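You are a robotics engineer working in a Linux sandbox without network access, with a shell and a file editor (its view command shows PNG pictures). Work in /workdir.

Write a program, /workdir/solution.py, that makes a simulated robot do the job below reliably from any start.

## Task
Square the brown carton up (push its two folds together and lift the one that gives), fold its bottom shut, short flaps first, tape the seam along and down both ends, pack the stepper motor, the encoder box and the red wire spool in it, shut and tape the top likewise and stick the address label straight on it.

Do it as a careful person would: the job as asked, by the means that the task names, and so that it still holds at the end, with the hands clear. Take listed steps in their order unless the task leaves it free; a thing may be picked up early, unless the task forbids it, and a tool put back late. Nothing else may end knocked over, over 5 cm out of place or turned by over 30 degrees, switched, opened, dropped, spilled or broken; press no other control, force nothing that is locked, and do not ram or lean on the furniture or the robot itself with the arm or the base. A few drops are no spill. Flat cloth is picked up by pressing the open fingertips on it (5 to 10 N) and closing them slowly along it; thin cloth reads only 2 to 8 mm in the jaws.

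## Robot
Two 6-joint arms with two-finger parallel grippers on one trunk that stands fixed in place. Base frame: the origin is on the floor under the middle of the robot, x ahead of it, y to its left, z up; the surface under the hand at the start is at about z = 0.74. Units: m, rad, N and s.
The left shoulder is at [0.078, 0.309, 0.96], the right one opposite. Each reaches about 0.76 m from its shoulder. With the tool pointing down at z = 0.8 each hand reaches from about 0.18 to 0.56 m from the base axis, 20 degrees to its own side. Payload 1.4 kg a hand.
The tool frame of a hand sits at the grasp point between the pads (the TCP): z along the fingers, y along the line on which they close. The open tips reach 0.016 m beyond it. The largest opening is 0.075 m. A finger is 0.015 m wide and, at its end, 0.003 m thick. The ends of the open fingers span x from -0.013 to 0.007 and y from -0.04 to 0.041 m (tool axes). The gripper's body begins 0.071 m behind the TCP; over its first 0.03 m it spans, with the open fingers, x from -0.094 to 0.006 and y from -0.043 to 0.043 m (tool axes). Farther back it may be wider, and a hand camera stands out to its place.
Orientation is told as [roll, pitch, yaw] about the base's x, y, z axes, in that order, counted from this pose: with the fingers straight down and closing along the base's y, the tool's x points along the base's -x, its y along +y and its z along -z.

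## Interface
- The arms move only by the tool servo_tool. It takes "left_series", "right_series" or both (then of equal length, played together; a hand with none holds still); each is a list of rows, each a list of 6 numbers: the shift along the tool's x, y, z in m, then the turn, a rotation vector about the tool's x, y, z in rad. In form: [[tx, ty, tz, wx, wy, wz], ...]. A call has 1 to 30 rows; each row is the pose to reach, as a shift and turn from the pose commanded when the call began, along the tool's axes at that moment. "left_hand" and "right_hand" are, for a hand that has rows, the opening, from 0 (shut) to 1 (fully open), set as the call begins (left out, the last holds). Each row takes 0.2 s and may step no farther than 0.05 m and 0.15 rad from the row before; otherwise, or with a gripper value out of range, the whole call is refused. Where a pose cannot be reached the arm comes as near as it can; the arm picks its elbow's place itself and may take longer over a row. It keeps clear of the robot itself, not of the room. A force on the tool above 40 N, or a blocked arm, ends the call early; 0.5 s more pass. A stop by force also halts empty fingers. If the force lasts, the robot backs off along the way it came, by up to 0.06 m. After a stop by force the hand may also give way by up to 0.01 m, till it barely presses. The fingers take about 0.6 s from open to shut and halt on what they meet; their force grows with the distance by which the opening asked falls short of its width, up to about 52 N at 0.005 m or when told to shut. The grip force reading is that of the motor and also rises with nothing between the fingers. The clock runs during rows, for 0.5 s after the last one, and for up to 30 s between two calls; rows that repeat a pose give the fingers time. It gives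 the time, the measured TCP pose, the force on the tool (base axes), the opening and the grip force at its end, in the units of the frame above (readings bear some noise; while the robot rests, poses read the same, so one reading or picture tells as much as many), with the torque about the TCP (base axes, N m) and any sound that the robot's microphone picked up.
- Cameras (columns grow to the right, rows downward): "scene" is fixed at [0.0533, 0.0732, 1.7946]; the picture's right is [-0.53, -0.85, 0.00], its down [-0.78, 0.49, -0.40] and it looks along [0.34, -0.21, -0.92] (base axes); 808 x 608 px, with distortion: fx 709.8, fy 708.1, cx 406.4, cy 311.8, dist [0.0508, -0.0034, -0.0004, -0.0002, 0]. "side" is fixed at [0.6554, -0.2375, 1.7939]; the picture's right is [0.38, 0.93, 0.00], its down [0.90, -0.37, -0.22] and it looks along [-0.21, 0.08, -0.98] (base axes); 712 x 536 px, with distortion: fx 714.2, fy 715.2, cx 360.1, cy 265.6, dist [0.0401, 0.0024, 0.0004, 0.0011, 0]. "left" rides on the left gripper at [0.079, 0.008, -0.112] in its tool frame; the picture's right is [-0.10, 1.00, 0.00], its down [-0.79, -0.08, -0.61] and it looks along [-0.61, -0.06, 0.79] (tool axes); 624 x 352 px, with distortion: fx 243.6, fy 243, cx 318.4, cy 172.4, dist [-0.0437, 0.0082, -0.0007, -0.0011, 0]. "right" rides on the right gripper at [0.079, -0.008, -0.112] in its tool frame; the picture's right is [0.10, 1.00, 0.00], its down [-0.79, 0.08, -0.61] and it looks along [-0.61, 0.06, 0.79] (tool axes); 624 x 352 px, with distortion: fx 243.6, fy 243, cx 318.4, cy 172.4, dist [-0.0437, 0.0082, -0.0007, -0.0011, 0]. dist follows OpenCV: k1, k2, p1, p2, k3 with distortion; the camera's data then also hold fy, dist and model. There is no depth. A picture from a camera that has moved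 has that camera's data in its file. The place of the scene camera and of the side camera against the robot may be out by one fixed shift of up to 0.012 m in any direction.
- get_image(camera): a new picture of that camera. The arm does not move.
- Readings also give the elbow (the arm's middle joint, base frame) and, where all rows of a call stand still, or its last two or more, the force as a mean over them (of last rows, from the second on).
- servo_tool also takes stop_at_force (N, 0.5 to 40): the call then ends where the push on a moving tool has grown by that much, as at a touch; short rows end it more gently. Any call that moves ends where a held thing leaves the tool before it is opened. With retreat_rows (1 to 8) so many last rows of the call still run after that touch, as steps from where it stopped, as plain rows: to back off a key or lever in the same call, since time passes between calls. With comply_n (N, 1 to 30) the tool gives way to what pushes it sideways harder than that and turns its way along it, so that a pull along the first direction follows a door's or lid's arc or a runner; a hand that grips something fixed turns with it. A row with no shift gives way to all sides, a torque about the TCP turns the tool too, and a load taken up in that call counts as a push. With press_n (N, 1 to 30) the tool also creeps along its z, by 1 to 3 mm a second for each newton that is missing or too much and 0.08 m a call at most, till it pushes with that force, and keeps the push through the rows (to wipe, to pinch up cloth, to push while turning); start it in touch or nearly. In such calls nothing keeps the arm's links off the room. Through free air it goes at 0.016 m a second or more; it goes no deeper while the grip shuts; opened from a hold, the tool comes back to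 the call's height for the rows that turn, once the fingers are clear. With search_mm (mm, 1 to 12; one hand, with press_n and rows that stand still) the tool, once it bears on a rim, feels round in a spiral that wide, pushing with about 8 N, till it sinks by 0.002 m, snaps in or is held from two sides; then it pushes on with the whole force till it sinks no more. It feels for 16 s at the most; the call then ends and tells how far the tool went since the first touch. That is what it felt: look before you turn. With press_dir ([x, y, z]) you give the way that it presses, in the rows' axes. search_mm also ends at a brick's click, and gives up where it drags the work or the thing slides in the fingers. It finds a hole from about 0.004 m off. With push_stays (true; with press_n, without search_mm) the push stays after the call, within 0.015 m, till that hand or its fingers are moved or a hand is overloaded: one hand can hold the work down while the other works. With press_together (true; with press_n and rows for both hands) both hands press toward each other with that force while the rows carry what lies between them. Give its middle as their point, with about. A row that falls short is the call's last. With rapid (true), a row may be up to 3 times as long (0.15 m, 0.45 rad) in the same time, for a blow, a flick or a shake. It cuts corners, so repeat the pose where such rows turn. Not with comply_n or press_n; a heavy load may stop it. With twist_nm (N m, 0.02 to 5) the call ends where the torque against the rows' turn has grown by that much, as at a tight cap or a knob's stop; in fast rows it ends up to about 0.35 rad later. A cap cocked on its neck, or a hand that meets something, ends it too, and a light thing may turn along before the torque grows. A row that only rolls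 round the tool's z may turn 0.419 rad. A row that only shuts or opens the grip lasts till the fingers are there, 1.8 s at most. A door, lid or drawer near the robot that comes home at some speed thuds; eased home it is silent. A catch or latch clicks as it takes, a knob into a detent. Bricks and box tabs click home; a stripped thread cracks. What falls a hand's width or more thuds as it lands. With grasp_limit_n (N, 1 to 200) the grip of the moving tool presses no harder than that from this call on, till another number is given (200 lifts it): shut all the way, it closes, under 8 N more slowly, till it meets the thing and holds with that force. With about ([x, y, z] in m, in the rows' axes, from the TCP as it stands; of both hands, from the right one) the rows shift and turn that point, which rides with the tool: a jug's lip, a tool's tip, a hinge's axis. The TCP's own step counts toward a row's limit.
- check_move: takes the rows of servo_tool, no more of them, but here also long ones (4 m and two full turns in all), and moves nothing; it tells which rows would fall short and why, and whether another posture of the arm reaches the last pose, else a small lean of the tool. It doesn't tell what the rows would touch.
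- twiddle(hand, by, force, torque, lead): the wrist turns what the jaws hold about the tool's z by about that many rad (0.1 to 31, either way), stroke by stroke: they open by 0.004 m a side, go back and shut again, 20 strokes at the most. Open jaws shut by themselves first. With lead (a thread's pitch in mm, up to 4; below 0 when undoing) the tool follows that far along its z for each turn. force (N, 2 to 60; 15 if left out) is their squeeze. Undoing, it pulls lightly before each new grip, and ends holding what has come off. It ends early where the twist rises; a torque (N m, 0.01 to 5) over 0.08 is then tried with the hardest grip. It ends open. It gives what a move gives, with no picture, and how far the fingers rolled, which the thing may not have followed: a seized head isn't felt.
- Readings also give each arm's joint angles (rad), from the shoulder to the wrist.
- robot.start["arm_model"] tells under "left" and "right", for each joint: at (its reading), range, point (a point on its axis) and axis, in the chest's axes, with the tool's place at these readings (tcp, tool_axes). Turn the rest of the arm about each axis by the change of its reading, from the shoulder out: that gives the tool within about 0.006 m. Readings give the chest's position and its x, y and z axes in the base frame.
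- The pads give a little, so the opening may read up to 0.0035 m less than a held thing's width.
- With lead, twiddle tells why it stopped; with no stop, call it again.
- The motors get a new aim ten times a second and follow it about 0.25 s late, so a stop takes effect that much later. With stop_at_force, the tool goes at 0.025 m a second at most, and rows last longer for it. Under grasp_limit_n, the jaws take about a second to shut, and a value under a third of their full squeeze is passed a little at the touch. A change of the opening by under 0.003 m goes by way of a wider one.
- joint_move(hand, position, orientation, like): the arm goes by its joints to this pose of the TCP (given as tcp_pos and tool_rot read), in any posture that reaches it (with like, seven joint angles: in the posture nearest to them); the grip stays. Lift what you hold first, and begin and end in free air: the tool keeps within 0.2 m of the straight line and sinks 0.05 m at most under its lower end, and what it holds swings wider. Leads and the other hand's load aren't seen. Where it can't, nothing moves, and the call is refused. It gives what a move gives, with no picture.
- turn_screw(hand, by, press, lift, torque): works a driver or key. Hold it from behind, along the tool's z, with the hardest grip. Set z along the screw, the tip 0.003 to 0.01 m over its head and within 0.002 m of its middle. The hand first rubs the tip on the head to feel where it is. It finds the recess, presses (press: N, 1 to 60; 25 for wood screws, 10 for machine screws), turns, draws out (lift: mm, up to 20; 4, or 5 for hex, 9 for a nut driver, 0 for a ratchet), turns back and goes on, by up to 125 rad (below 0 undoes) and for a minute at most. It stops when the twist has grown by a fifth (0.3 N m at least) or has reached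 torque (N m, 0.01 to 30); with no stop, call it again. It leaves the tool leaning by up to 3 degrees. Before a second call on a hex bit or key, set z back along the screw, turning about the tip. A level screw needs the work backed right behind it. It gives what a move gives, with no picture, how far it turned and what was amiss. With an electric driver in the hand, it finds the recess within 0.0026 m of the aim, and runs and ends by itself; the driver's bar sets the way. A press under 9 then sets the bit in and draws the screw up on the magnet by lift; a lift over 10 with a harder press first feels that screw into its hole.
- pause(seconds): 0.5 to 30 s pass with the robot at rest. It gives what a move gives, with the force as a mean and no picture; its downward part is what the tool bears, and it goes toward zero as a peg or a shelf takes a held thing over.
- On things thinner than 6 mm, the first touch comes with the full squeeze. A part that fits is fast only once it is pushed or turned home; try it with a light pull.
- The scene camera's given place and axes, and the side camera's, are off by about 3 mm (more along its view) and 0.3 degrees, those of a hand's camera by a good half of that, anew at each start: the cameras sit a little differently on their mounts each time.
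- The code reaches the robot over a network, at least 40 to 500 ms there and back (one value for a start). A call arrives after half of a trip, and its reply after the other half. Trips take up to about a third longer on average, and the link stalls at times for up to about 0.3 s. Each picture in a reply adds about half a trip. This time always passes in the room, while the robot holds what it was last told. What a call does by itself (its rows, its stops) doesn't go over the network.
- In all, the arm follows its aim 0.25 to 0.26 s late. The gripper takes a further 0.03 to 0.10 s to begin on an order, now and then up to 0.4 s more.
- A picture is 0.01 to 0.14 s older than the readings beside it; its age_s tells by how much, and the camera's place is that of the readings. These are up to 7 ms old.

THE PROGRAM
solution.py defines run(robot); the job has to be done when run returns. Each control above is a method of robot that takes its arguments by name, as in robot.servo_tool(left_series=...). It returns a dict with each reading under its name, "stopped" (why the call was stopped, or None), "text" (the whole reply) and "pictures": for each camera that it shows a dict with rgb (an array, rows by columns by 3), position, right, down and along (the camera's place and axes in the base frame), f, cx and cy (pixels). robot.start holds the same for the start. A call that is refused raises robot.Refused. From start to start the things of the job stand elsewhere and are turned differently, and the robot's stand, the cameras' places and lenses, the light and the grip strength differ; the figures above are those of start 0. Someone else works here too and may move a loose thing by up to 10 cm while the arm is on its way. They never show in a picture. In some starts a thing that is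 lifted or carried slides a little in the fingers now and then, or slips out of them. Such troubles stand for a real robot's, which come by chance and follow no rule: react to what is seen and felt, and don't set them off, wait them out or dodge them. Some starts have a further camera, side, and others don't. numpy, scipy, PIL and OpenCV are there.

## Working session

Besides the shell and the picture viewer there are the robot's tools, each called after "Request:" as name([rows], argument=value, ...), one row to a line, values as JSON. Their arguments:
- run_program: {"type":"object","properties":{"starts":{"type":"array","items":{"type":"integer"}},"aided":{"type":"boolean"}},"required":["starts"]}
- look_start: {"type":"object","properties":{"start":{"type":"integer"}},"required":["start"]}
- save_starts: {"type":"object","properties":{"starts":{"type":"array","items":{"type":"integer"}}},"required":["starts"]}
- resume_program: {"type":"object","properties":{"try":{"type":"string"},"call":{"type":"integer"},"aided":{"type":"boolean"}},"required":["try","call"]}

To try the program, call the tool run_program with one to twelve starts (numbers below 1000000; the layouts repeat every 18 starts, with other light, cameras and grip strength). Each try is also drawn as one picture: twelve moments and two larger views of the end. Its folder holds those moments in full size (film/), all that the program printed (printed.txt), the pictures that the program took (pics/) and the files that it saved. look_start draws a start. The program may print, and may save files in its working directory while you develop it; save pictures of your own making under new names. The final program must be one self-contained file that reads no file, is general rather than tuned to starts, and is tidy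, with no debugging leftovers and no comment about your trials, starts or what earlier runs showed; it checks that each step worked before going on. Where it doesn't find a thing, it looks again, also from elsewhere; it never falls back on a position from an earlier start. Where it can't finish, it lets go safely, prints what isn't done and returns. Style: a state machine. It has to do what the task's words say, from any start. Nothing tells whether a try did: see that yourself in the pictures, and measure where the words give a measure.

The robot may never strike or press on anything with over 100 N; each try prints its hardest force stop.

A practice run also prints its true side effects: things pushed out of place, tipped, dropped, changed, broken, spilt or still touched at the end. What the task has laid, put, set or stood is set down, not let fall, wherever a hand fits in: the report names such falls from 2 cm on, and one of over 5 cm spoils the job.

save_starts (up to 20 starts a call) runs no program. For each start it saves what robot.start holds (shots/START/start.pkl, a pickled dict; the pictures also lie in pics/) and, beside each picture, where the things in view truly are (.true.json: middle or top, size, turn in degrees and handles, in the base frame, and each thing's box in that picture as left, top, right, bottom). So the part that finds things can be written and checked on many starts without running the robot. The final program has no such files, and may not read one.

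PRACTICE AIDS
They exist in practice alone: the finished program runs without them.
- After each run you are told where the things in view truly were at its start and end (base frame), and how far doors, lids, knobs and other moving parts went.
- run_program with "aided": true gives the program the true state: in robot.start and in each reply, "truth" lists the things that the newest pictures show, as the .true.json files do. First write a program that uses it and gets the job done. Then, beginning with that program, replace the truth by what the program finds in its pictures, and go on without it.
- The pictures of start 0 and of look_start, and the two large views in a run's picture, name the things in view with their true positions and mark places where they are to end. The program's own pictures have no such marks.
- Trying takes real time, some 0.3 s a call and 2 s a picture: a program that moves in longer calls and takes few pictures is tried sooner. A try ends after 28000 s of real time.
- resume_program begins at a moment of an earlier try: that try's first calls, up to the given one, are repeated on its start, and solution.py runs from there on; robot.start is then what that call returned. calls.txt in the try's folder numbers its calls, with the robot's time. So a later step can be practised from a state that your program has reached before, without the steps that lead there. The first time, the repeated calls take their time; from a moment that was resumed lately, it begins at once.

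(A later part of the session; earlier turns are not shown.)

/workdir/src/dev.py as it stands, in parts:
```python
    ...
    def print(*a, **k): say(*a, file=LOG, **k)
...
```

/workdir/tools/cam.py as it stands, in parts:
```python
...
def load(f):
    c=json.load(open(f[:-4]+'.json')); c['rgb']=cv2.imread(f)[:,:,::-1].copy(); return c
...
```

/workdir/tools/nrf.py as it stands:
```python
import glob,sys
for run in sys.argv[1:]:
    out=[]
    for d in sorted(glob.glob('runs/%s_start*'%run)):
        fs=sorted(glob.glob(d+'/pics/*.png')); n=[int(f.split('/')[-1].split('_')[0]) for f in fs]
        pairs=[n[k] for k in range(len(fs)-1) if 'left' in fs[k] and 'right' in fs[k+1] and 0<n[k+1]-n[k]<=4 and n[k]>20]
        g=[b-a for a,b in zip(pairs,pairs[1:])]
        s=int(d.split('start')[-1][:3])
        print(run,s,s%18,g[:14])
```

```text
truly, parts that move: brown carton left bottom flap turns from 90 (shut) to 0 (open) degrees: 0 at the start, 0 to 128.3 on the way, 89.7 at the end; brown carton front bottom flap turns from 90 (shut) to 0 (open) degrees: 0 at the start, -1.5 to 90.3 on the way, 90 at the end; brown carton left wall turns from 90 (shut) to 0 (open) degrees: 2 at the start, 2 to 135 on the way, 87.7 at the end; brown carton back bottom flap turns from 90 (shut) to 0 (open) degrees: 0 at the start, -1.5 to 90.3 on the way, 90 at the end; brown carton left top flap turns from 90 (shut) to 0 (open) degrees: 0 at the start, -76.5 to 118.5 on the way, 89.9 at the end; brown carton front top flap turns from 90 (shut) to 0 (open) degrees: 0 at the start, -2.7 to 90.3 on the way, 90.2 at the end; brown carton right bottom flap turns from 90 (shut) to 0 (open) degrees: -0 at the start, -0 to 141.6 on the way, 89.7 at the end; brown carton back wall turns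 from 90 (shut) to 0 (open) degrees: 178 at the start, 45 to 178 on the way, 92.3 at the end
make_room: the stepper motor is no longer where it was seen

start 278: the program ran to its end; ended at 1159 s after 560 calls; force stops 0; side effects: none; picture: runs/069_start278/film.png
truly, at the start (base frame, m): brown carton middle [0.511, -0.136, 0.742], turned -70.0 degrees; stepper motor middle [0.525, 0.07, 0.77], turned 166.0 degrees; brown carton inside top [0.474, -0.15, 0.823], turned -70.0 degrees; encoder box middle [0.482, 0.178, 0.762], turned -6.0 degrees; red wire spool middle [0.599, 0.172, 0.759], turned -170.0 degrees; address label middle [0.703, 0.132, 0.815], turned -113.0 degrees; brown carton left bottom flap middle [0.424, -0.136, 0.748], turned to 0.0 degrees (shut 90.0, open 0.0); brown carton front bottom flap middle [0.43, -0.166, 0.742], turned to 0.0 degrees (shut 90.0, open 0.0); brown carton left wall middle [0.501, -0.108, 0.748], turned to 2.0 degrees (shut 90.0, open 0.0); brown carton back bottom flap middle [0.484, -0.316, 0.751], turned to 0.0 degrees (shut 90.0, open 0.0); brown carton left top flap middle [0.579, -0.08, 0.748], turned to 0.0 degrees (shut 90.0, open 0.0); brown carton right bottom flap middle [0.498, -0.343, 0.745], turned to -0.0 degrees (shut 90.0, open 0.0); brown carton front top flap middle [0.593, -0.107, 0.742], turned to 0.0 degrees (shut 90.0, open 0.0); brown carton back wall middle [0.566, -0.287, 0.751], turned to 178.0 degrees (shut 90.0, open 0.0); brown carton right wall middle [0.576, -0.315, 0.745], turned to 2.0 degrees (shut 90.0, open 0.0); brown carton back top flap middle [0.647, -0.258, 0.751], turned to 0.0 degrees (shut 90.0, open 0.0)
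truly, at the end (base frame, m): brown carton middle [0.523, -0.104, 0.787], turned -50.0 degrees; stepper motor middle [0.415, -0.106, 0.777], turned 29.0 degrees; brown carton inside top [0.46, -0.156, 0.748], turned -50.0 degrees; encoder box middle [0.499, -0.219, 0.77], turned -41.0 degrees; red wire spool middle [0.453, -0.146, 0.765], turned -45.0 degrees; address label middle [0.472, -0.114, 0.835], turned -141.0 degrees; brown carton back wall middle [0.401, -0.214, 0.787], turned to 92.4 degrees (shut 90.0, open 0.0); brown carton back top flap middle [0.433, -0.188, 0.833], turned to 90.0 degrees (shut 90.0, open 0.0); brown carton right top flap middle [0.507, -0.214, 0.829], turned to 89.9 degrees (shut 90.0, open 0.0); red tape gun middle [0.6, -0.515, 0.769], turned 31.0 degrees; brown carton right wall middle [0.534, -0.244, 0.787], turned to 87.6 degrees (shut 90.0, open 0.0); brown carton back bottom flap middle [0.433, -0.188, 0.742], turned to 90.0 degrees (shut 90.0, open 0.0)
truly, parts that move: brown carton left bottom flap turns from 90 (shut) to 0 (open) degrees: 0 at the start, 0 to 130.5 on the way, 89.7 at the end; brown carton front bottom flap turns from 90 (shut) to 0 (open) degrees: 0 at the start, -1.3 to 90.3 on the way, 90 at the end; brown carton left wall turns from 90 (shut) to 0 (open) degrees: 2 at the start, 2 to 135 on the way, 87.6 at the end; brown carton back bottom flap turns from 90 (shut) to 0 (open) degrees: 0 at the start, -1.5 to 90.3 on the way, 90 at the end; brown carton left top flap turns from 90 (shut) to 0 (open) degrees: 0 at the start, -74.3 to 115.1 on the way, 89.9 at the end; brown carton right bottom flap turns from 90 (shut) to 0 (open) degrees: -0 at the start, -0 to 135.2 on the way, 89.7 at the end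; brown carton front top flap turns from 90 (shut) to 0 (open) degrees: 0 at the start, -3.5 to 90.3 on the way, 90.2 at the end; brown carton back wall turns from 90 (shut) to 0 (open) degrees: 178 at the start, 45 to 178 on the way, 92.4 at the end

start 279: the program ran to its end; ended at 1100 s after 493 calls; force stops 0; side effects: none; picture: runs/069_start279/film.png
truly, at the start (base frame, m): brown carton middle [0.445, -0.132, 0.742], turned -93.0 degrees; stepper motor middle [0.292, 0.22, 0.77], turned 103.0 degrees; brown carton inside top [0.405, -0.13, 0.823], turned -93.0 degrees; encoder box middle [0.417, 0.087, 0.762], turned -56.0 degrees; red wire spool middle [0.305, 0.139, 0.759], turned -20.0 degrees; address label middle [0.563, 0.111, 0.815], turned -90.0 degrees; brown carton left bottom flap middle [0.364, -0.098, 0.748], turned to 0.0 degrees (shut 90.0, open 0.0); brown carton front bottom flap middle [0.358, -0.128, 0.742], turned to 0.0 degrees (shut 90.0, open 0.0); brown carton left wall middle [0.446, -0.102, 0.748], turned to 2.0 degrees (shut 90.0, open 0.0); brown carton back bottom flap middle [0.351, -0.288, 0.751], turned to 0.0 degrees (shut 90.0, open 0.0); label feeder middle [0.599, 0.111, 0.777], turned -90.0 degrees; brown carton back wall middle [0.437, -0.292, 0.751], turned to 178.0 degrees (shut 90.0, open 0.0); brown carton left top flap middle [0.528, -0.106, 0.748], turned to 0.0 degrees (shut 90.0, open 0.0); brown carton front top flap middle [0.531, -0.136, 0.742], turned to 0.0 degrees (shut 90.0, open 0.0); brown carton back top flap middle [0.523, -0.296, 0.751], turned to 0.0 degrees (shut 90.0, open 0.0)
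truly, at the end (base frame, m): brown carton middle [0.508, -0.108, 0.787], turned -54.0 degrees; stepper motor middle [0.398, -0.096, 0.777], turned 117.0 degrees; brown carton inside top [0.442, -0.156, 0.748], turned -54.0 degrees; encoder box middle [0.474, -0.215, 0.77], turned -44.0 degrees; red wire spool middle [0.429, -0.156, 0.764], turned 107.0 degrees; address label middle [0.456, -0.115, 0.835], turned -144.0 degrees; red tape gun middle [0.453, -0.518, 0.769], turned 17.0 degrees; brown carton back wall middle [0.376, -0.205, 0.787], turned to 90.0 degrees (shut 90.0, open 0.0); brown carton back top flap middle [0.409, -0.181, 0.833], turned to 89.9 degrees (shut 90.0, open 0.0); brown carton right top flap middle [0.484, -0.214, 0.829], turned to 89.9 degrees (shut 90.0, open 0.0); brown carton right wall middle [0.508, -0.247, 0.787], turned to 90.0 degrees (shut 90.0, open 0.0); brown carton back bottom flap middle [0.409, -0.181, 0.742], turned to 90.0 degrees (shut 90.0, open 0.0); brown carton front top flap middle [0.475, -0.132, 0.833], turned to 90.2 degrees (shut 90.0, open 0.0); brown carton left top flap middle [0.4, -0.099, 0.829], turned to 89.9 degrees (shut 90.0, open 0.0)
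truly, parts that move: brown carton left bottom flap turns from 90 (shut) to 0 (open) degrees: 0 at the start, 0 to 130.4 on the way, 89.7 at the end; brown carton front bottom flap turns from 90 (shut) to 0 (open) degrees: 0 at the start, 0 to 90.3 on the way, 90 at the end; brown carton left wall turns from 90 (shut) to 0 (open) degrees: 2 at the start, 2 to 135 on the way, 90 at the end; brown carton back bottom flap turns from 90 (shut) to 0 (open) degrees: 0 at the start, 0 to 90.3 on the way, 90 at the end; brown carton back wall turns from 90 (shut) to 0 (open) degrees: 178 at the start, 45 to 178 on the way, 90 at the end; brown carton left top flap turns from 90 (shut) to 0 (open) degrees: 0 at the start, -71.2 to 116.9 on the way, 89.9 at the end; brown carton front top flap turns from 90 (shut) to 0 (open) degrees: 0 at the start, -2.1 to 90.3 on the way, 90.2 at the end; brown carton back top flap turns from 90 (shut) to 0 (open) degrees: 0 at the start, 0 to 90.3 on the way, 89.9 at the end
pack: the stepper motor is no longer where it was seen

start 280: the program ran to its end; ended at 977 s after 477 calls; force stops 0; side effects: none; picture: runs/069_start280/film.png
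truly, at the start (base frame, m): brown carton middle [0.45, -0.11, 0.742], turned -90.0 degrees; stepper motor middle [0.615, 0.005, 0.77], turned -65.0 degrees; brown carton inside top [0.41, -0.11, 0.823], turned -90.0 degrees; encoder box middle [0.308, 0.22, 0.762], turned 65.0 degrees; red wire spool middle [0.505, 0.165, 0.759], turned 92.0 degrees; address label middle [0.575, 0.145, 0.815], turned -90.0 degrees; brown carton front bottom flap middle [0.364, -0.11, 0.742], turned to 0.0 degrees (shut 90.0, open 0.0); brown carton left bottom flap middle [0.368, -0.08, 0.748], turned to 0.0 degrees (shut 90.0, open 0.0); brown carton back bottom flap middle [0.364, -0.27, 0.751], turned to 0.0 degrees (shut 90.0, open 0.0); brown carton left wall middle [0.45, -0.08, 0.748], turned to 2.0 degrees (shut 90.0, open 0.0); brown carton right bottom flap middle [0.368, -0.3, 0.745], turned to -0.0 degrees (shut 90.0, open 0.0); brown carton back wall middle [0.45, -0.27, 0.751], turned to 178.0 degrees (shut 90.0, open 0.0); brown carton right wall middle [0.45, -0.3, 0.745], turned to 2.0 degrees (shut 90.0, open 0.0); brown carton left top flap middle [0.532, -0.08, 0.748], turned to 0.0 degrees (shut 90.0, open 0.0); brown carton front top flap middle [0.536, -0.11, 0.742], turned to 0.0 degrees (shut 90.0, open 0.0); brown carton back top flap middle [0.536, -0.27, 0.751], turned to 0.0 degrees (shut 90.0, open 0.0)
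truly, at the end (base frame, m): brown carton middle [0.369, -0.206, 0.787], turned -54.0 degrees; stepper motor middle [0.388, -0.096, 0.777], turned -64.0 degrees; brown carton inside top [0.435, -0.158, 0.827], turned -54.0 degrees; encoder box middle [0.469, -0.217, 0.77], turned -45.0 degrees; red wire spool middle [0.428, -0.149, 0.764], turned 150.0 degrees; address label middle [0.45, -0.115, 0.835], turned -145.0 degrees; red tape gun middle [0.498, -0.514, 0.769], turned 25.0 degrees; brown carton front bottom flap middle [0.402, -0.182, 0.833], turned to 90.2 degrees (shut 90.0, open 0.0); brown carton right bottom flap middle [0.477, -0.216, 0.829], turned to 89.9 degrees (shut 90.0, open 0.0); brown carton right wall middle [0.5, -0.249, 0.787], turned to 89.8 degrees (shut 90.0, open 0.0); brown carton front top flap middle [0.402, -0.182, 0.742], turned to 90.0 degrees (shut 90.0, open 0.0); brown carton back bottom flap middle [0.468, -0.134, 0.833], turned to 90.2 degrees (shut 90.0, open 0.0); brown carton left bottom flap middle [0.393, -0.1, 0.829], turned to 89.9 degrees (shut 90.0, open 0.0)
truly, parts that move: brown carton front bottom flap turns from 90 (shut) to 0 (open) degrees: 0 at the start, 0 to 90.3 on the way, 90.2 at the end; brown carton left bottom flap turns from 90 (shut) to 0 (open) degrees: 0 at the start, -75.6 to 117.8 on the way, 89.9 at the end; brown carton back bottom flap turns from 90 (shut) to 0 (open) degrees: 0 at the start, -2.4 to 90.3 on the way, 90.2 at the end; brown carton left wall turns from 90 (shut) to 0 (open) degrees: 2 at the start, 2 to 135 on the way, 89.8 at the end; brown carton right bottom flap turns from 90 (shut) to 0 (open) degrees: -0 at the start, -83.1 to 116 on the way, 89.9 at the end; brown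 carton back wall turns from 90 (shut) to 0 (open) degrees: 178 at the start, 45 to 178 on the way, 90.2 at the end; brown carton right wall turns from 90 (shut) to 0 (open) degrees: 2 at the start, 2 to 135 on the way, 89.8 at the end; brown carton left top flap turns from 90 (shut) to 0 (open) degrees: 0 at the start, 0 to 129.3 on the way, 89.7 at the end

start 281: the program ran to its end; ended at 945 s after 488 calls; force stops 0; side effects: none; picture: runs/069_start281/film.png
truly, at the start (base frame, m): brown carton middle [0.315, -0.195, 0.742], turned 0.0 degrees; stepper motor middle [0.415, -0.026, 0.77], turned 58.0 degrees; brown carton inside top [0.315, -0.235, 0.823], turned 0.0 degrees; encoder box middle [0.273, 0.139, 0.762], turned -104.0 degrees; red wire spool middle [0.32, 0.009, 0.759], turned -23.0 degrees; address label middle [0.483, 0.118, 0.815], turned -77.0 degrees; brown carton left bottom flap middle [0.284, -0.277, 0.748], turned to 0.0 degrees (shut 90.0, open 0.0); brown carton front bottom flap middle [0.314, -0.282, 0.742], turned to 0.1 degrees (shut 90.0, open 0.0); brown carton left wall middle [0.285, -0.195, 0.748], turned to 2.0 degrees (shut 90.0, open 0.0); brown carton back bottom flap middle [0.474, -0.283, 0.751], turned to 0.0 degrees (shut 90.0, open 0.0); brown carton left top flap middle [0.286, -0.113, 0.748], turned to 0.0 degrees (shut 90.0, open 0.0); brown carton back wall middle [0.475, -0.197, 0.751], turned to 178.0 degrees (shut 90.0, open 0.0); brown carton front top flap middle [0.316, -0.109, 0.742], turned to 0.0 degrees (shut 90.0, open 0.0); brown carton right bottom flap middle [0.504, -0.279, 0.745], turned to 0.0 degrees (shut 90.0, open 0.0); brown carton back top flap middle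 [0.476, -0.11, 0.751], turned to 0.0 degrees (shut 90.0, open 0.0); brown carton right top flap middle [0.506, -0.114, 0.745], turned to 0.3 degrees (shut 90.0, open 0.0)
truly, at the end (base frame, m): brown carton middle [0.458, -0.115, 0.787], turned -61.0 degrees; stepper motor middle [0.353, -0.086, 0.777], turned 109.0 degrees; brown carton inside top [0.386, -0.154, 0.748], turned -61.0 degrees; encoder box middle [0.413, -0.218, 0.77], turned -52.0 degrees; red wire spool middle [0.381, -0.146, 0.764], turned -167.0 degrees; address label middle [0.407, -0.113, 0.835], turned -152.0 degrees; red tape gun middle [0.398, -0.569, 0.769], turned 10.0 degrees; brown carton right top flap middle [0.42, -0.217, 0.829], turned to 89.9 degrees (shut 90.0, open 0.0); brown carton right wall middle [0.44, -0.252, 0.787], turned to 89.7 degrees (shut 90.0, open 0.0); brown carton back wall middle [0.315, -0.194, 0.787], turned to 90.3 degrees (shut 90.0, open 0.0); brown carton back top flap middle [0.35, -0.175, 0.833], turned to 90.0 degrees (shut 90.0, open 0.0); brown carton back bottom flap middle [0.35, -0.175, 0.742], turned to 90.0 degrees (shut 90.0, open 0.0); brown carton front top flap middle [0.422, -0.134, 0.833], turned to 90.2 degrees (shut 90.0, open 0.0); brown carton left top flap middle [0.352, -0.092, 0.829], turned to 89.9 degrees (shut 90.0, open 0.0)
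truly, parts that move: brown carton left bottom flap turns from 90 (shut) to 0 (open) degrees: 0 at the start, 0 to 133.1 on the way, 89.7 at the end; brown carton front bottom flap turns from 90 (shut) to 0 (open) degrees: 0.1 at the start, 0.1 to 90.3 on the way, 90 at the end; brown carton left wall turns from 90 (shut) to 0 (open) degrees: 2 at the start, 2 to 135 on the way, 89.7 at the end; brown carton back bottom flap turns from 90 (shut) to 0 (open) degrees: 0 at the start, 0 to 90.3 on the way, 90 at the end; brown carton left top flap turns from 90 (shut) to 0 (open) degrees: 0 at the start, -81.2 to 117.5 on the way, 89.9 at the end; brown carton back wall turns from 90 (shut) to 0 (open) degrees: 178 at the start, 45 to 178 on the way, 90.3 at the end; brown carton front top flap turns from 90 (shut) to 0 (open) degrees: 0 at the start, -2.9 to 90.3 on the way, 90.2 at the end; brown carton right bottom flap turns from 90 (shut) to 0 (open) degrees: 0 at the start, -0.1 to 141.4 on the way, 89.7 at the end
align: a move ended early: out of reach

start 282: the program ran to its end; ended at 1133 s after 568 calls; force stops 0; side effects: none; picture: runs/069_start282/film.png
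truly, at the start (base frame, m): brown carton middle [0.402, -0.271, 0.742], turned -92.0 degrees; stepper motor middle [0.625, -0.117, 0.77], turned -54.0 degrees; brown carton inside top [0.363, -0.27, 0.823], turned -92.0 degrees; encoder box middle [0.34, 0.026, 0.762], turned -14.0 degrees; red wire spool middle [0.429, -0.054, 0.759], turned 79.0 degrees; address label middle [0.569, 0.0, 0.815], turned -69.0 degrees; brown carton left bottom flap middle [0.321, -0.238, 0.748], turned to 0.0 degrees (shut 90.0, open 0.0); brown carton front bottom flap middle [0.316, -0.268, 0.742], turned to 0.0 degrees (shut 90.0, open 0.0); brown carton left wall middle [0.403, -0.241, 0.748], turned to 2.0 degrees (shut 90.0, open 0.0); brown carton back bottom flap middle [0.311, -0.428, 0.751], turned to 0.0 degrees (shut 90.0, open 0.0); brown carton left top flap middle [0.486, -0.243, 0.748], turned to 0.0 degrees (shut 90.0, open 0.0); brown carton front top flap middle [0.489, -0.274, 0.742], turned to 0.0 degrees (shut 90.0, open 0.0); brown carton back wall middle [0.397, -0.431, 0.751], turned to 178.0 degrees (shut 90.0, open 0.0); brown carton back top flap middle [0.483, -0.433, 0.751], turned to 0.0 degrees (shut 90.0, open 0.0); label feeder middle [0.602, 0.012, 0.777], turned -69.0 degrees
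truly, at the end (base frame, m): brown carton middle [0.512, -0.206, 0.787], turned -71.0 degrees; stepper motor middle [0.431, -0.144, 0.777], turned -83.0 degrees; brown carton inside top [0.435, -0.232, 0.748], turned -71.0 degrees; encoder box middle [0.456, -0.288, 0.77], turned -58.0 degrees; red wire spool middle [0.434, -0.221, 0.764], turned -93.0 degrees; address label middle [0.39, -0.219, 0.835], turned -162.0 degrees; brown carton right top flap middle [0.457, -0.3, 0.829], turned to 89.9 degrees (shut 90.0, open 0.0); brown carton back top flap middle [0.396, -0.246, 0.833], turned to 90.1 degrees (shut 90.0, open 0.0); brown carton back wall middle [0.357, -0.259, 0.787], turned to 90.4 degrees (shut 90.0, open 0.0); brown carton right wall middle [0.471, -0.339, 0.787], turned to 89.6 degrees (shut 90.0, open 0.0); brown carton back bottom flap middle [0.396, -0.246, 0.742], turned to 90.0 degrees (shut 90.0, open 0.0); red tape gun middle [0.498, -0.673, 0.769], turned 14.0 degrees; brown carton front top flap middle [0.474, -0.219, 0.833], turned to 90.2 degrees (shut 90.0, open 0.0); brown carton left top flap middle [0.412, -0.165, 0.829], turned to 89.9 degrees (shut 90.0, open 0.0); brown carton front bottom flap middle [0.473, -0.219, 0.742], turned to 90.0 degrees (shut 90.0, open 0.0); brown carton left bottom flap middle [0.412, -0.165, 0.745], turned to 89.7 degrees (shut 90.0, open 0.0)
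truly, parts that move: brown carton left bottom flap turns from 90 (shut) to 0 (open) degrees: 0 at the start, 0 to 128.9 on the way, 89.7 at the end; brown carton front bottom flap turns from 90 (shut) to 0 (open) degrees: 0 at the start, 0 to 90.3 on the way, 90 at the end; brown carton left wall turns from 90 (shut) to 0 (open) degrees: 2 at the start, 2 to 135 on the way, 89.6 at the end; brown carton back bottom flap turns from 90 (shut) to 0 (open) degrees: 0 at the start, 0 to 90.3 on the way, 90 at the end; brown carton left top flap turns from 90 (shut) to 0 (open) degrees: 0 at the start, -76.8 to 118.1 on the way, 89.9 at the end; brown carton front top flap turns from 90 (shut) to 0 (open) degrees: 0 at the start, -4.6 to 90.3 on the way, 90.2 at the end; brown carton back wall turns from 90 (shut) to 0 (open) degrees: 178 at the start, 45 to 178 on the way, 90.4 at the end; brown carton back top flap turns from 90 (shut) to 0 (open) degrees: 0 at the start, 0 to 90.3 on the way, 90.1 at the end
make_room: the red wire spool was not gripped
make_room: a move ended early: stopped in row 5 (left hand): the held thing left the tool; the commanded pose is now the measured one
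pack: a move ended early: out of reach

start 283: the program ran to its end; ended at 1186 s after 512 calls; force stops 0; side effects: none; picture: runs/069_start283/film.png
truly, at the start (base frame, m): brown carton middle [0.411, -0.183, 0.742], turned -87.0 degrees; stepper motor middle [0.516, 0.013, 0.77], turned -65.0 degrees; brown carton inside top [0.371, -0.185, 0.823], turned -87.0 degrees; encoder box middle [0.559, 0.105, 0.762], turned 74.0 degrees; red wire spool middle [0.399, 0.015, 0.759], turned -20.0 degrees; address label middle [0.663, -0.031, 0.815], turned -88.0 degrees; brown carton left bottom flap middle [0.327, -0.158, 0.748], turned to 0.0 degrees (shut 90.0, open 0.0); brown carton front bottom flap middle [0.325, -0.188, 0.742], turned to 0.0 degrees (shut 90.0, open 0.0); brown carton left wall middle [0.409, -0.153, 0.748], turned to 2.0 degrees (shut 90.0, open 0.0); brown carton back bottom flap middle [0.334, -0.348, 0.751], turned to 0.0 degrees (shut 90.0, open 0.0); brown carton left top flap middle [0.491, -0.148, 0.748], turned to 0.0 degrees (shut 90.0, open 0.0); brown carton back wall middle [0.421, -0.342, 0.751], turned to 178.0 degrees (shut 90.0, open 0.0); brown carton front top flap middle [0.497, -0.178, 0.742], turned to 0.0 degrees (shut 90.0, open 0.0); brown carton right bottom flap middle [0.34, -0.377, 0.745], turned to -0.0 degrees (shut 90.0, open 0.0); brown carton right wall middle [0.422, -0.373, 0.745], turned to 2.0 degrees (shut 90.0, open 0.0); brown carton back top flap middle [0.507, -0.337, 0.751], turned to 0.0 degrees (shut 90.0, open 0.0)
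truly, at the end (base frame, m): brown carton middle [0.471, -0.19, 0.787], turned -56.0 degrees; stepper motor middle [0.369, -0.176, 0.777], turned 112.0 degrees; encoder box middle [0.436, -0.298, 0.77], turned 134.0 degrees; red wire spool middle [0.399, -0.228, 0.764], turned 137.0 degrees; address label middle [0.423, -0.193, 0.835], turned -146.0 degrees; brown carton back top flap middle [0.373, -0.264, 0.833], turned to 89.9 degrees (shut 90.0, open 0.0); brown carton back wall middle [0.339, -0.287, 0.787], turned to 92.4 degrees (shut 90.0, open 0.0); brown carton right top flap middle [0.444, -0.298, 0.829], turned to 89.9 degrees (shut 90.0, open 0.0); brown carton right wall middle [0.468, -0.331, 0.787], turned to 87.6 degrees (shut 90.0, open 0.0); brown carton back bottom flap middle [0.373, -0.264, 0.742], turned to 90.0 degrees (shut 90.0, open 0.0); brown carton right bottom flap middle [0.444, -0.298, 0.745], turned to 89.7 degrees (shut 90.0, open 0.0); brown carton front top flap middle [0.437, -0.212, 0.833], turned to 90.2 degrees (shut 90.0, open 0.0); brown carton left top flap middle [0.366, -0.178, 0.829], turned to 89.9 degrees (shut 90.0, open 0.0); red tape gun middle [0.549, -0.617, 0.769], turned 20.0 degrees; brown carton left wall middle [0.342, -0.146, 0.787], turned to 87.6 degrees (shut 90.0, open 0.0); brown carton front bottom flap middle [0.437, -0.212, 0.742], turned to 90.0 degrees (shut 90.0, open 0.0)
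truly, parts that move: brown carton left bottom flap turns from 90 (shut) to 0 (open) degrees: 0 at the start, 0 to 129 on the way, 89.7 at the end; brown carton front bottom flap turns from 90 (shut) to 0 (open) degrees: 0 at the start, 0 to 90.3 on the way, 90 at the end; brown carton left wall turns from 90 (shut) to 0 (open) degrees: 2 at the start, 2 to 135 on the way, 87.6 at the end; brown carton back bottom flap turns from 90 (shut) to 0 (open) degrees: 0 at the start, 0 to 90.3 on the way, 90 at the end; brown carton left top flap turns from 90 (shut) to 0 (open) degrees: 0 at the start, -73.3 to 115.3 on the way, 89.9 at the end; brown carton back wall turns from 90 (shut) to 0 (open) degrees: 178 at the start, 45 to 178 on the way, 92.4 at the end; brown carton front top flap turns from 90 (shut) to 0 (open) degrees: 0 at the start, -2.9 to 90.3 on the way, 90.2 at the end; brown carton right bottom flap turns from 90 (shut) to 0 (open) degrees: -0 at the start, -0 to 141.9 on the way, 89.7 at the end
pack: the encoder box was not gripped

start 284: the program ran to its end; ended at 1155 s after 515 calls; force stops 0; side effects: none; picture: runs/069_start284/film.png
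truly, at the start (base frame, m): brown carton middle [0.404, -0.212, 0.742], turned -76.0 degrees; stepper motor middle [0.295, -0.048, 0.77], turned -112.0 degrees; brown carton inside top [0.366, -0.222, 0.823], turned -76.0 degrees; encoder box middle [0.304, 0.111, 0.762], turned -91.0 degrees; red wire spool middle [0.437, 0.042, 0.759], turned 90.0 degrees; address label middle [0.542, 0.061, 0.815], turned -74.0 degrees; brown carton left bottom flap middle [0.317, -0.203, 0.748], turned to 0.0 degrees (shut 90.0, open 0.0); brown carton front bottom flap middle [0.321, -0.233, 0.742], turned to 0.0 degrees (shut 90.0, open 0.0); brown carton back bottom flap middle [0.359, -0.388, 0.751], turned to 0.0 degrees (shut 90.0, open 0.0); brown carton left wall middle [0.397, -0.183, 0.748], turned to 2.0 degrees (shut 90.0, open 0.0); brown carton right bottom flap middle [0.37, -0.417, 0.745], turned to -0.0 degrees (shut 90.0, open 0.0); brown carton back wall middle [0.443, -0.368, 0.751], turned to 178.0 degrees (shut 90.0, open 0.0); brown carton right wall middle [0.45, -0.397, 0.745], turned to 2.0 degrees (shut 90.0, open 0.0); brown carton left top flap middle [0.477, -0.163, 0.748], turned to 0.0 degrees (shut 90.0, open 0.0); brown carton front top flap middle [0.488, -0.192, 0.742], turned to 0.0 degrees (shut 90.0, open 0.0); brown carton back top flap middle [0.527, -0.347, 0.751], turned to 0.0 degrees (shut 90.0, open 0.0)
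truly, at the end (base frame, m): brown carton middle [0.499, -0.107, 0.787], turned -53.0 degrees; stepper motor middle [0.393, -0.093, 0.777], turned 26.0 degrees; brown carton inside top [0.433, -0.156, 0.748], turned -53.0 degrees; encoder box middle [0.472, -0.216, 0.77], turned 139.0 degrees; red wire spool middle [0.431, -0.151, 0.764], turned 164.0 degrees; address label middle [0.452, -0.12, 0.835], turned -146.0 degrees; red tape gun middle [0.446, -0.62, 0.769], turned 11.0 degrees; brown carton back wall middle [0.371, -0.21, 0.787], turned to 92.4 degrees (shut 90.0, open 0.0); brown carton back top flap middle [0.404, -0.186, 0.833], turned to 89.9 degrees (shut 90.0, open 0.0); brown carton right top flap middle [0.476, -0.217, 0.829], turned to 90.0 degrees (shut 90.0, open 0.0); brown carton right wall middle [0.502, -0.249, 0.787], turned to 87.6 degrees (shut 90.0, open 0.0); brown carton back bottom flap middle [0.404, -0.186, 0.742], turned to 90.0 degrees (shut 90.0, open 0.0); brown carton front top flap middle [0.466, -0.132, 0.833], turned to 90.3 degrees (shut 90.0, open 0.0); brown carton left top flap middle [0.394, -0.101, 0.829], turned to 90.0 degrees (shut 90.0, open 0.0)
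truly, parts that move: brown carton left bottom flap turns from 90 (shut) to 0 (open) degrees: 0 at the start, 0 to 130.7 on the way, 89.7 at the end; brown carton front bottom flap turns from 90 (shut) to 0 (open) degrees: 0 at the start, -1.5 to 90.3 on the way, 90 at the end; brown carton back bottom flap turns from 90 (shut) to 0 (open) degrees: 0 at the start, -1.5 to 90.3 on the way, 90 at the end; brown carton left wall turns from 90 (shut) to 0 (open) degrees: 2 at the start, 2 to 135 on the way, 87.6 at the end; brown carton right bottom flap turns from 90 (shut) to 0 (open) degrees: -0 at the start, -0 to 137.7 on the way, 89.7 at the end; brown carton back wall turns from 90 (shut) to 0 (open) degrees: 178 at the start, 45 to 178 on the way, 92.4 at the end; brown carton right wall turns from 90 (shut) to 0 (open) degrees: 2 at the start, 2 to 135 on the way, 87.6 at the end; brown carton left top flap turns from 90 (shut) to 0 (open) degrees: 0 at the start, -71.8 to 118.6 on the way, 90 at the end

start 285: the program ran to its end; ended at 1032 s after 504 calls; force stops 1, the hardest at 40 N; side effects: none; picture: runs/069_start285/film.png
truly, at the start (base frame, m): brown carton middle [0.423, -0.207, 0.742], turned -78.0 degrees; stepper motor middle [0.668, -0.087, 0.77], turned 89.0 degrees; brown carton inside top [0.384, -0.215, 0.823], turned -78.0 degrees; encoder box middle [0.528, -0.014, 0.762], turned -158.0 degrees; red wire spool middle [0.417, 0.067, 0.759], turned -119.0 degrees; address label middle [0.631, 0.049, 0.815], turned -76.0 degrees; brown carton left bottom flap middle [0.336, -0.194, 0.748], turned to 0.0 degrees (shut 90.0, open 0.0); brown carton front bottom flap middle [0.339, -0.224, 0.742], turned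 to 0.0 degrees (shut 90.0, open 0.0); brown carton left wall middle [0.417, -0.177, 0.748], turned to 2.0 degrees (shut 90.0, open 0.0); brown carton back bottom flap middle [0.371, -0.381, 0.751], turned to 0.0 degrees (shut 90.0, open 0.0); brown carton back wall middle [0.456, -0.363, 0.751], turned to 178.0 degrees (shut 90.0, open 0.0); brown carton right bottom flap middle [0.381, -0.409, 0.745], turned to -0.0 degrees (shut 90.0, open 0.0); brown carton left top flap middle [0.498, -0.16, 0.748], turned to 0.0 degrees (shut 90.0, open 0.0); brown carton front top flap middle [0.508, -0.189, 0.742], turned to 0.0 degrees (shut 90.0, open 0.0); brown carton right wall middle [0.462, -0.393, 0.745], turned to 2.0 degrees (shut 90.0, open 0.0); brown carton back top flap middle [0.54, -0.345, 0.751], turned to 0.0 degrees (shut 90.0, open 0.0)
truly, at the end (base frame, m): brown carton middle [0.5, -0.107, 0.787], turned -54.0 degrees; stepper motor middle [0.396, -0.1, 0.777], turned 117.0 degrees; brown carton inside top [0.434, -0.155, 0.748], turned -54.0 degrees; encoder box middle [0.463, -0.213, 0.77], turned 136.0 degrees; red wire spool middle [0.419, -0.15, 0.765], turned -19.0 degrees; address label middle [0.452, -0.115, 0.835], turned -147.0 degrees; brown carton back wall middle [0.367, -0.204, 0.787], turned to 90.2 degrees (shut 90.0, open 0.0); brown carton back top flap middle [0.4, -0.18, 0.833], turned to 90.0 degrees (shut 90.0, open 0.0); brown carton right top flap middle [0.475, -0.213, 0.829], turned to 89.9 degrees (shut 90.0, open 0.0); red tape gun middle [0.548, -0.618, 0.769], turned 21.0 degrees; brown carton right wall middle [0.499, -0.246, 0.787], turned to 89.8 degrees (shut 90.0, open 0.0); brown carton back bottom flap middle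 [0.4, -0.18, 0.742], turned to 90.0 degrees (shut 90.0, open 0.0); brown carton front top flap middle [0.467, -0.131, 0.833], turned to 90.2 degrees (shut 90.0, open 0.0); brown carton left top flap middle [0.392, -0.098, 0.829], turned to 89.9 degrees (shut 90.0, open 0.0)
truly, parts that move: brown carton left bottom flap turns from 90 (shut) to 0 (open) degrees: 0 at the start, 0 to 130.5 on the way, 89.7 at the end; brown carton front bottom flap turns from 90 (shut) to 0 (open) degrees: 0 at the start, 0 to 90.3 on the way, 90 at the end; brown carton left wall turns from 90 (shut) to 0 (open) degrees: 2 at the start, 2 to 135 on the way, 89.8 at the end; brown carton back bottom flap turns from 90 (shut) to 0 (open) degrees: 0 at the start, 0 to 90.3 on the way, 90 at the end; brown carton back wall turns from 90 (shut) to 0 (open) degrees: 178 at the start, 45 to 178 on the way, 90.2 at the end; brown carton right bottom flap turns from 90 (shut) to 0 (open) degrees: -0 at the start, -0 to 137.7 on the way, 89.7 at the end; brown carton left top flap turns from 90 (shut) to 0 (open) degrees: 0 at the start, -67.5 to 113.4 on the way, 89.9 at the end; brown carton front top flap turns from 90 (shut) to 0 (open) degrees: 0 at the start, -7.4 to 90.3 on the way, 90.2 at the end
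fold_far: the near flap is not held flat

start 287: the program ran to its end; ended at 1396 s after 663 calls; force stops 0; side effects: none; picture: runs/069_start287/film.png
truly, at the start (base frame, m): brown carton middle [0.433, -0.271, 0.742], turned -92.0 degrees; stepper motor middle [0.468, -0.033, 0.77], turned 161.0 degrees; brown carton inside top [0.393, -0.269, 0.823], turned -92.0 degrees; encoder box middle [0.378, -0.033, 0.762], turned 1.0 degrees; red wire spool middle [0.334, -0.102, 0.759], turned -93.0 degrees; address label middle [0.565, 0.02, 0.815], turned -101.0 degrees; brown carton left bottom flap middle [0.352, -0.238, 0.748], turned to 0.0 degrees (shut 90.0, open 0.0); brown carton front bottom flap middle [0.347, -0.268, 0.742], turned to 0.0 degrees (shut 90.0, open 0.0); brown carton left wall middle [0.434, -0.241, 0.748], turned to 2.0 degrees (shut 90.0, open 0.0); brown carton back bottom flap middle [0.341, -0.428, 0.751], turned to 0.0 degrees (shut 90.0, open 0.0); brown carton right bottom flap middle [0.344, -0.458, 0.745], turned to -0.0 degrees (shut 90.0, open 0.0); brown carton back wall middle [0.427, -0.431, 0.751], turned to 178.0 degrees (shut 90.0, open 0.0); brown carton left top flap middle [0.516, -0.244, 0.748], turned to 0.0 degrees (shut 90.0, open 0.0); brown carton right wall middle [0.426, -0.461, 0.745], turned to 2.0 degrees (shut 90.0, open 0.0); brown carton front top flap middle [0.519, -0.274, 0.742], turned to 0.0 degrees (shut 90.0, open 0.0); brown carton back top flap middle [0.514, -0.434, 0.751], turned to 0.0 degrees (shut 90.0, open 0.0)
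truly, at the end (base frame, m): brown carton middle [0.509, -0.112, 0.787], turned -56.0 degrees; stepper motor middle [0.396, -0.096, 0.777], turned 114.0 degrees; brown carton inside top [0.441, -0.157, 0.748], turned -56.0 degrees; encoder box middle [0.484, -0.202, 0.77], turned -36.0 degrees; red wire spool middle [0.428, -0.147, 0.765], turned -6.0 degrees; address label middle [0.453, -0.111, 0.835], turned -147.0 degrees; red tape gun middle [0.451, -0.68, 0.769], turned 12.0 degrees; brown carton back wall middle [0.373, -0.203, 0.787], turned to 90.2 degrees (shut 90.0, open 0.0); brown carton back top flap middle [0.407, -0.18, 0.833], turned to 90.0 degrees (shut 90.0, open 0.0); brown carton right top flap middle [0.48, -0.217, 0.829], turned to 89.9 degrees (shut 90.0, open 0.0); brown carton right wall middle [0.503, -0.25, 0.787], turned to 89.8 degrees (shut 90.0, open 0.0); brown carton back bottom flap middle [0.407, -0.18, 0.742], turned to 90.0 degrees (shut 90.0, open 0.0)
truly, parts that move: brown carton left bottom flap turns from 90 (shut) to 0 (open) degrees: 0 at the start, 0 to 132 on the way, 89.7 at the end; brown carton front bottom flap turns from 90 (shut) to 0 (open) degrees: 0 at the start, 0 to 90.3 on the way, 90 at the end; brown carton left wall turns from 90 (shut) to 0 (open) degrees: 2 at the start, 2 to 135 on the way, 89.8 at the end; brown carton back bottom flap turns from 90 (shut) to 0 (open) degrees: 0 at the start, 0 to 90.3 on the way, 90 at the end; brown carton right bottom flap turns from 90 (shut) to 0 (open) degrees: -0 at the start, -0 to 141.4 on the way, 89.7 at the end; brown carton back wall turns from 90 (shut) to 0 (open) degrees: 178 at the start, 45 to 178 on the way, 90.2 at the end; brown carton left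 top flap turns from 90 (shut) to 0 (open) degrees: 0 at the start, -76.2 to 118 on the way, 89.9 at the end; brown carton right wall turns from 90 (shut) to 0 (open) degrees: 2 at the start, 2 to 135 on the way, 89.8 at the end
pack: the stepper motor is no longer where it was seen
pack: a move ended early: stopped in row 5 (left hand): the held thing left the tool; the commanded pose is now the measured one
pack: the red wire spool is no longer where it was seen
```

```bash
cd /workdir && sed -n 1787,1848p solution.py; sed -n 1972,1978p solution.py; python3 tools/nrf.py 069 | cut -c1-70; python3 - <<'E'
import cv2,numpy as np,glob
fs=sorted(glob.glob('runs/069_start280/pics/*.png'))
print([f.split('/')[-1][:5] for f in fs[:46]])
E
grep -n -i "either end\|bottom" solution.py | cut -c1-170
```

```text
    def carry(self, stance, place):
        """Takes the carton by its ends between both hands and brings it to this stance and place; tells if they had room for that.

        To tip it over, they take it on the side that is to rise, so that its weight turns it, and they spin along.
        As long as no flap holds it square, they bear somewhat askew, so that their squeeze squares it."""
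        bot, start, shear, shares = self.bot, self.carton, self.carton.numbers[3], np.r_[np.linspace(0, 1, 9), 1]
        steps = [start._replace(stance=start.stance + t * (stance - start.stance)).changed(place=start.numbers[:3] + t * (place - start.numbers[:3]), shear=0)
                 for t in shares]
        tipped = stance != start.stance
        offset = tipped * (V(0, -0.032, 0.008) if start.stance == UPENDED else V(0, 0.002 * math.sin(start.stance), 0.03))
        askew = start.slack() * (0.008 - (0.02 if shear < 0 else 0.045) * shear)
        path = [shifted(step.pose(), 0, 0, 0.027 * (tipped and 0 < k < 9)) for k, step in enumerate(steps)]
        ways, marks = zip(*(self.end_grasp(side, path, offset + OUT[side] * askew * EY, (stance - start.stance) * shares) for side in SIDES))
        if min(marks) < -0.1:
            return False

        def hold(k, off, force=0.0, shift=0.0):
            line = unit(tip_of(ways[0][k]) - tip_of(ways[1][k]))
            return {s: bot.arm[s].loaded(shifted(way[k], off * OUT[s] * path[k][:3, 0] + shift), force * (0.1 * tipped * EZ - OUT[s] * line))
                    for s, way in zip(SIDES, ways)}
        clear = 0.028 + 0.04 * abs(shear)
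        self.both_to(hold(0, clear), dict.fromkeys(SIDES, 0.0))
        bot.settle(hold(0, clear))
        self.both([hold(0, 0), hold(0, -0.003, 5)], 0.04)
        self.both([hold(k, -0.003, 5) for k in range(1, 9)], 0.12)
        lack = np.mean([(way[8] - bot.pose(s))[:3, 3] for s, way in zip(SIDES, ways)], 0)
        shift = lack.clip(-0.015, 0.015) - 0.005 * tipped * EZ
        self.both([hold(-1, -0.003, 5, shift), hold(-1, 0, 0, shift), hold(-1, 0.03, 0, shift)], 0.05)
        self.carton = steps[-1]
        return True

    def bring(self, yaw):
        """Slides the standing carton to the work spot and squares it, unless it stands so; tells whether it had to."""
        spot = self.work_spot(yaw)
        leeway = V(0.016, 0.025, rad(4), rad(7 if self.carton.slack() else 90)) * (1 + 0.4 * self.visits['bring'])
        astray = (abs(self.carton.numbers[:4] - [*spot, rad(2)]) > leeway).any()
        self.visits['bring'] = astray * (self.visits['bring'] + 1)
        if astray and not self.carry(STANDING, spot):
            raise Trouble('the hands have no room to take the carton')
        return astray

    def stand_up(self):
        """Turns the carton so that its open end is up."""
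        if self.doubts:
            self.examine(self.doubts)
            if self.carton.sealed:
                self.carton = self.carton.turned(self.stance_seen())
            elif min((guess.numbers[0] - self.carton.numbers[0]) * math.sin(self.carton.stance) for guess in self.doubts) > 0.025:
                # It lies beyond where it was to stand: so it has swung past upright, and its ends have changed places.
                self.carton = self.carton._replace(stance=-self.carton.stance).changed(shear=-self.carton.numbers[3])
            self.doubts = []
        if self.carton.stance == STANDING:
            return 'flare' if self.carton.sealed else 'fold_short'
        now = self.carton.stance
        # Laid on its side, the carton may rock towards the table's edge; so that is done farther in.
        spot = self.work_spot()
        spot[0] = max(spot[0], self.front + 0.14 * (now == UPENDED))
        self.doubts = [self.carton] + [self.carton._replace(stance=stance).changed(place=spot) for stance in (max(now, LYING), STANDING)]
        if not (self.carry(now - math.copysign(math.pi / 2, now), spot) or self.carry(now, self.work_spot())):
            raise Trouble('the hands have no room to take the carton')
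        return 'stand_up'

    def turn(self):
        """Turns the carton so that the tape gun can be led along its seam."""
        self.examine(self.flaps_may_be(90, AJAR, NEAR_IN, SHORT_IN))
        if not self.carton.folded():
            return 'fold_long'
        return 'turn' if self.bring(86 + 100 * self.work_spot()[0]) else 'take_gun'

069 275 5 [14, 25, 19, 13, 12, 11, 28, 11, 62, 58, 11, 10, 5, 8]
069 276 6 [14, 25, 22, 12, 12, 13, 11, 28, 11, 53, 50, 59, 11, 10]
069 277 7 [13, 24, 19, 11, 12, 12, 27, 11, 59, 11, 10, 5, 8, 67]
069 278 8 [16, 25, 5, 4, 13, 23, 5, 19, 4, 12, 11, 11, 12, 26]
069 279 9 [15, 24, 19, 12, 11, 12, 27, 11, 59, 11, 10, 5, 8, 7]
069 280 10 [26, 14, 24, 19, 12, 12, 12, 27, 12, 58, 11, 11, 4, 9]
069 281 11 [30, 14, 14, 14, 23, 18, 11, 12, 26, 12, 56, 11, 11, 4]
069 282 12 [23, 18, 12, 11, 12, 26, 12, 57, 11, 11, 4, 10, 6, 28]
069 283 13 [12, 24, 19, 12, 12, 12, 27, 11, 60, 11, 11, 4, 9, 6]
069 284 14 [14, 13, 24, 22, 19, 11, 12, 12, 26, 11, 60, 11, 11, 4]
069 285 15 [13, 26, 19, 13, 12, 11, 29, 11, 28, 11, 57, 11, 11, 4]
069 287 17 [13, 14, 14, 13, 14, 13, 14, 13, 12, 22, 21, 18, 11, 11]
['000_l', '000_r', '000_s', '000_s', '004_r', '006_r', '009_r', '012_r', '014_s', '015_s', '017_l', '020_l', '022_l', '025_l', '028_l', '030_l', '034_r', '056_l', '058_r', '070_l', '072_r', '094_l', '096_r', '113_l', '115_r', '125_l', '127_r', '137_l', '139_r', '149_l', '151_r', '169_r', '176_l', '179_r', '188_l', '190_r', '192_r', '202_l', '246_l', '248_r', '257_l', '259_r', '268_l', '270_r', '272_l', '274_r']
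1:"""Erects a carton, tapes its bottom, packs three items, tapes its top and labels it, with two soft arms.
7:    > fold_short > fold_long > fold_far > turn > take_gun > tape > return_gun > check_seam      (the bottom)
```

View /workdir/runs/069_start280/film.png

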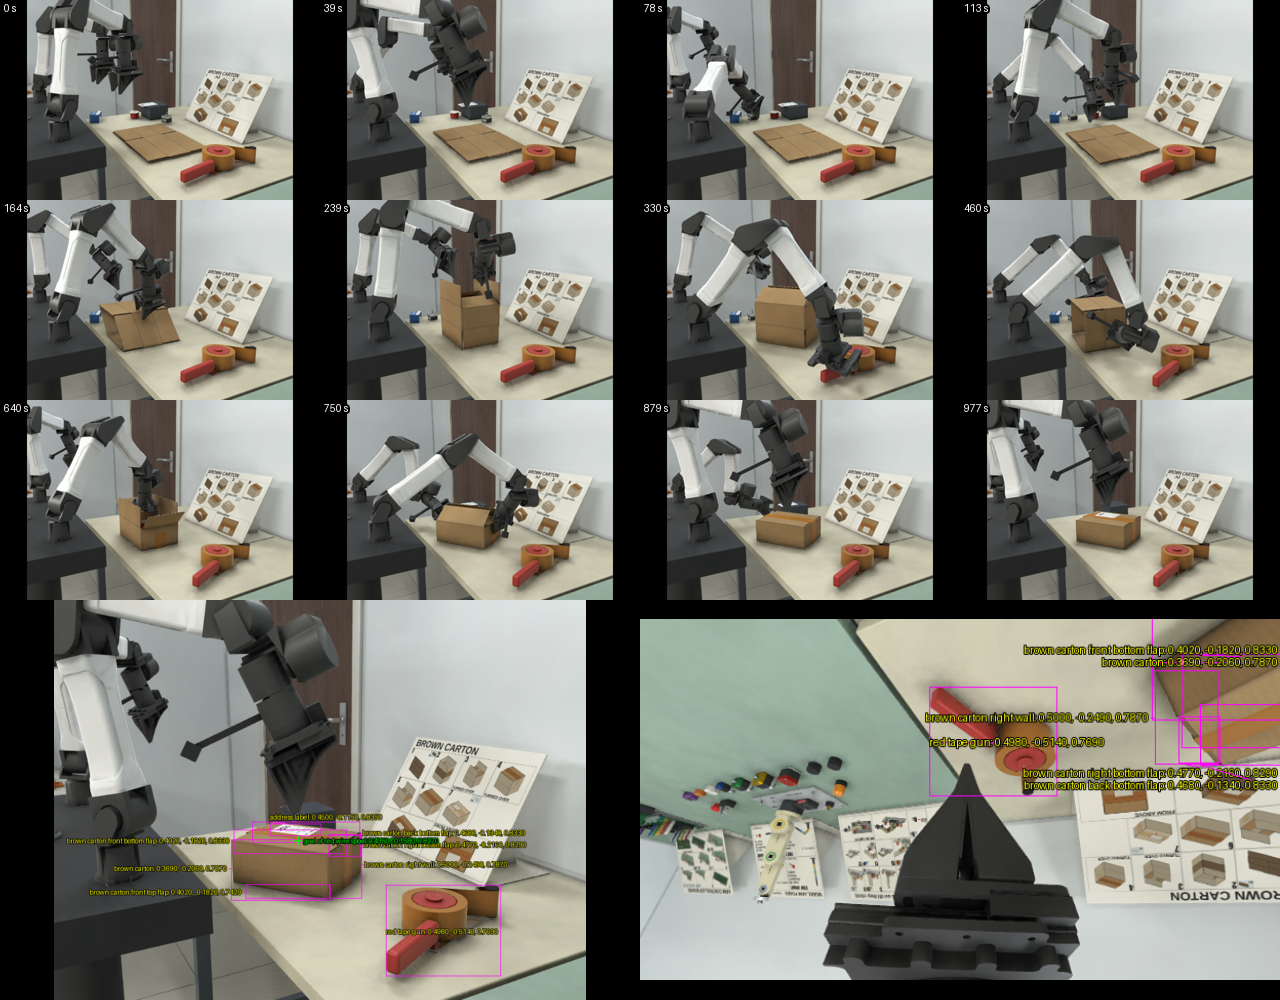

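```bash
cd /workdir && python3 - <<'E'
import cv2,numpy as np,glob,json
ims=[]
for side,ns in (('left',(113,125,137,149)),('right',(115,127,139,151))):
    row=[]
    for n in ns:
        f='runs/069_start280/pics/%03d_%s'%(n,side); j=json.load(open(f+'.json'))
        p=np.array(j['position']); a=np.array(j['along']) if 'along' in j else None
        print(n,side,p.round(3), (p+a*(.8-p[2])/a[2]).round(3) if a is not None else list(j))
        row.append(cv2.putText(cv2.imread(f+'.png')[:290,100:530].copy(),'%d'%n,(5,20),0,.7,(0,255,255),2))
    ims.append(np.hstack(row))
cv2.imwrite('v/a.png',np.vstack(ims))
E
sed -n 1014,1052p solution.py; sed -n 1069,1076p solution.py; sed -n 1225,1248p solution.py
```

```text
113 left [0.303 0.148 1.071] [ 0.427 -0.262  0.8  ]
125 left [0.318 0.072 1.126] [ 0.519 -0.149  0.8  ]
137 left [0.316 0.113 1.083] [ 0.509 -0.154  0.8  ]
149 left [0.318 0.083 1.112] [ 0.457 -0.386  0.8  ]
115 right [ 0.268 -0.288  1.079] [0.526 0.013 0.8  ]
127 right [ 0.296 -0.367  1.129] [ 0.419 -0.185  0.8  ]
139 right [ 0.344 -0.396  1.119] [ 0.397 -0.17   0.8  ]
151 right [ 0.302 -0.415  1.131] [0.466 0.08  0.8  ]
    places.update(zip(names, fit.numbers.reshape(-1, 3)))
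    return places, max(front + 0.008, 0.17), left - 0.005


STANDING, LYING, UPENDED = 0, -math.pi / 2, -math.pi
# The walls and their flaps, by number.
END, FAR_SIDE, NEAR_SIDE = {'left': 0, 'right': 2}, 1, 3


class Carton(namedtuple('Carton', 'stance sealed numbers')):
    """The opened carton. Its x runs along its length and its z to the end that is worked on; the other end may be sealed.

    The stance is its turn about x; the numbers are x, y, yaw, shear and the folds of the four flaps at that end."""

    def changed(self, **values):
        numbers = self.numbers.copy()
        for name, value in values.items():
            numbers[{'place': slice(0, 3), 'shear': 3, 'folds': slice(4, 8)}[name]] = value
        return self._replace(numbers=numbers)

    def slack(self):
        """Whether nothing keeps it square yet."""
        return not self.sealed and self.numbers[4] < 0.5

    def folded(self):
        """Whether both long flaps have been folded down, even if they have sprung back part of the way."""
        return min(self.numbers[5::2]) > rad(38)

    def leaning(self, shear):
        """The lying carton at another shear, with its lower wall where it is."""
        shift = SHORT * (math.sin(shear) - math.sin(self.numbers[3])) * level(self.numbers[2])
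        return self.changed(place=self.numbers[:3] + shift, shear=shear)

    def turned(self, stance):
        """The half sealed carton in another stance, filling the same room."""
        shift = FLAP / 2 * (math.sin(stance) - math.sin(self.stance)) * level(self.numbers[2] + math.pi / 2)
        return self._replace(stance=stance).changed(place=self.numbers[:3] + shift)

    def walls(self):
    def grounded(self, T):
        """The pose, raised or lowered until the carton rests on the table."""
        low = min((T @ P)[2, 3] - np.abs((T @ P)[2, :3]) @ half for P, half in self.panels())
        return shifted(T, 0, 0, TABLE - low)

    def pose(self):
        return self.grounded(on_table(*self.numbers[:3]) @ frame(R=Rx(self.stance)))

    def examine(self, guesses=None, sides=SIDES, folds=0.1):
        """Looks at the carton and keeps the one of these guesses that fits best, put right."""
        if not guesses and self.carton is self.examined:
            return
        guesses = guesses or [self.carton]
        spread = [.02, .02, .12, .2 if guesses[0].slack() else .05] + [folds] * 4

        def best(guesses):
            return max(((self.eyes.fit(views, [g.model(spread)], (30, 20, 14, 10, 6, 4)), g) for g in guesses), key=lambda pair: pair[0].share)
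        for slope, bearing, more, enough in ((45, 60, 0, 0.7), (30, 90, .04, 0.66), (55, 30, .04, 0.58)):
            target = self.carton.pose()[:3, 3]
            views = [self.look(side, target, (.36 + more, .4 + more), slope, -OUT[side] * rad(bearing)) for side in sides]
            for shifts in ([(0, 0, 0)], [(x, y, 0) for x in (-.06, 0, .06) for y in (-.06, 0, .06)] + [(0, 0, .35), (0, 0, -.35)]):
                fit, guess = best([guess.changed(place=guess.numbers[:3] + shift) for guess in guesses for shift in shifts])
                if fit.share < 0.85:
                    rivals = [g.changed(place=fit.numbers[:3]) for g in guesses if g.stance == guess.stance and len(guesses) > 1]
                    fit, guess = best([guess._replace(numbers=fit.numbers)] + rivals)
                if fit.share >= enough:
                    self.eyes.learn(fit)
                    self.carton = self.examined = guess._replace(numbers=fit.numbers)
                    self.views = views
                    return
        raise Trouble('the carton is not to be made out')
```

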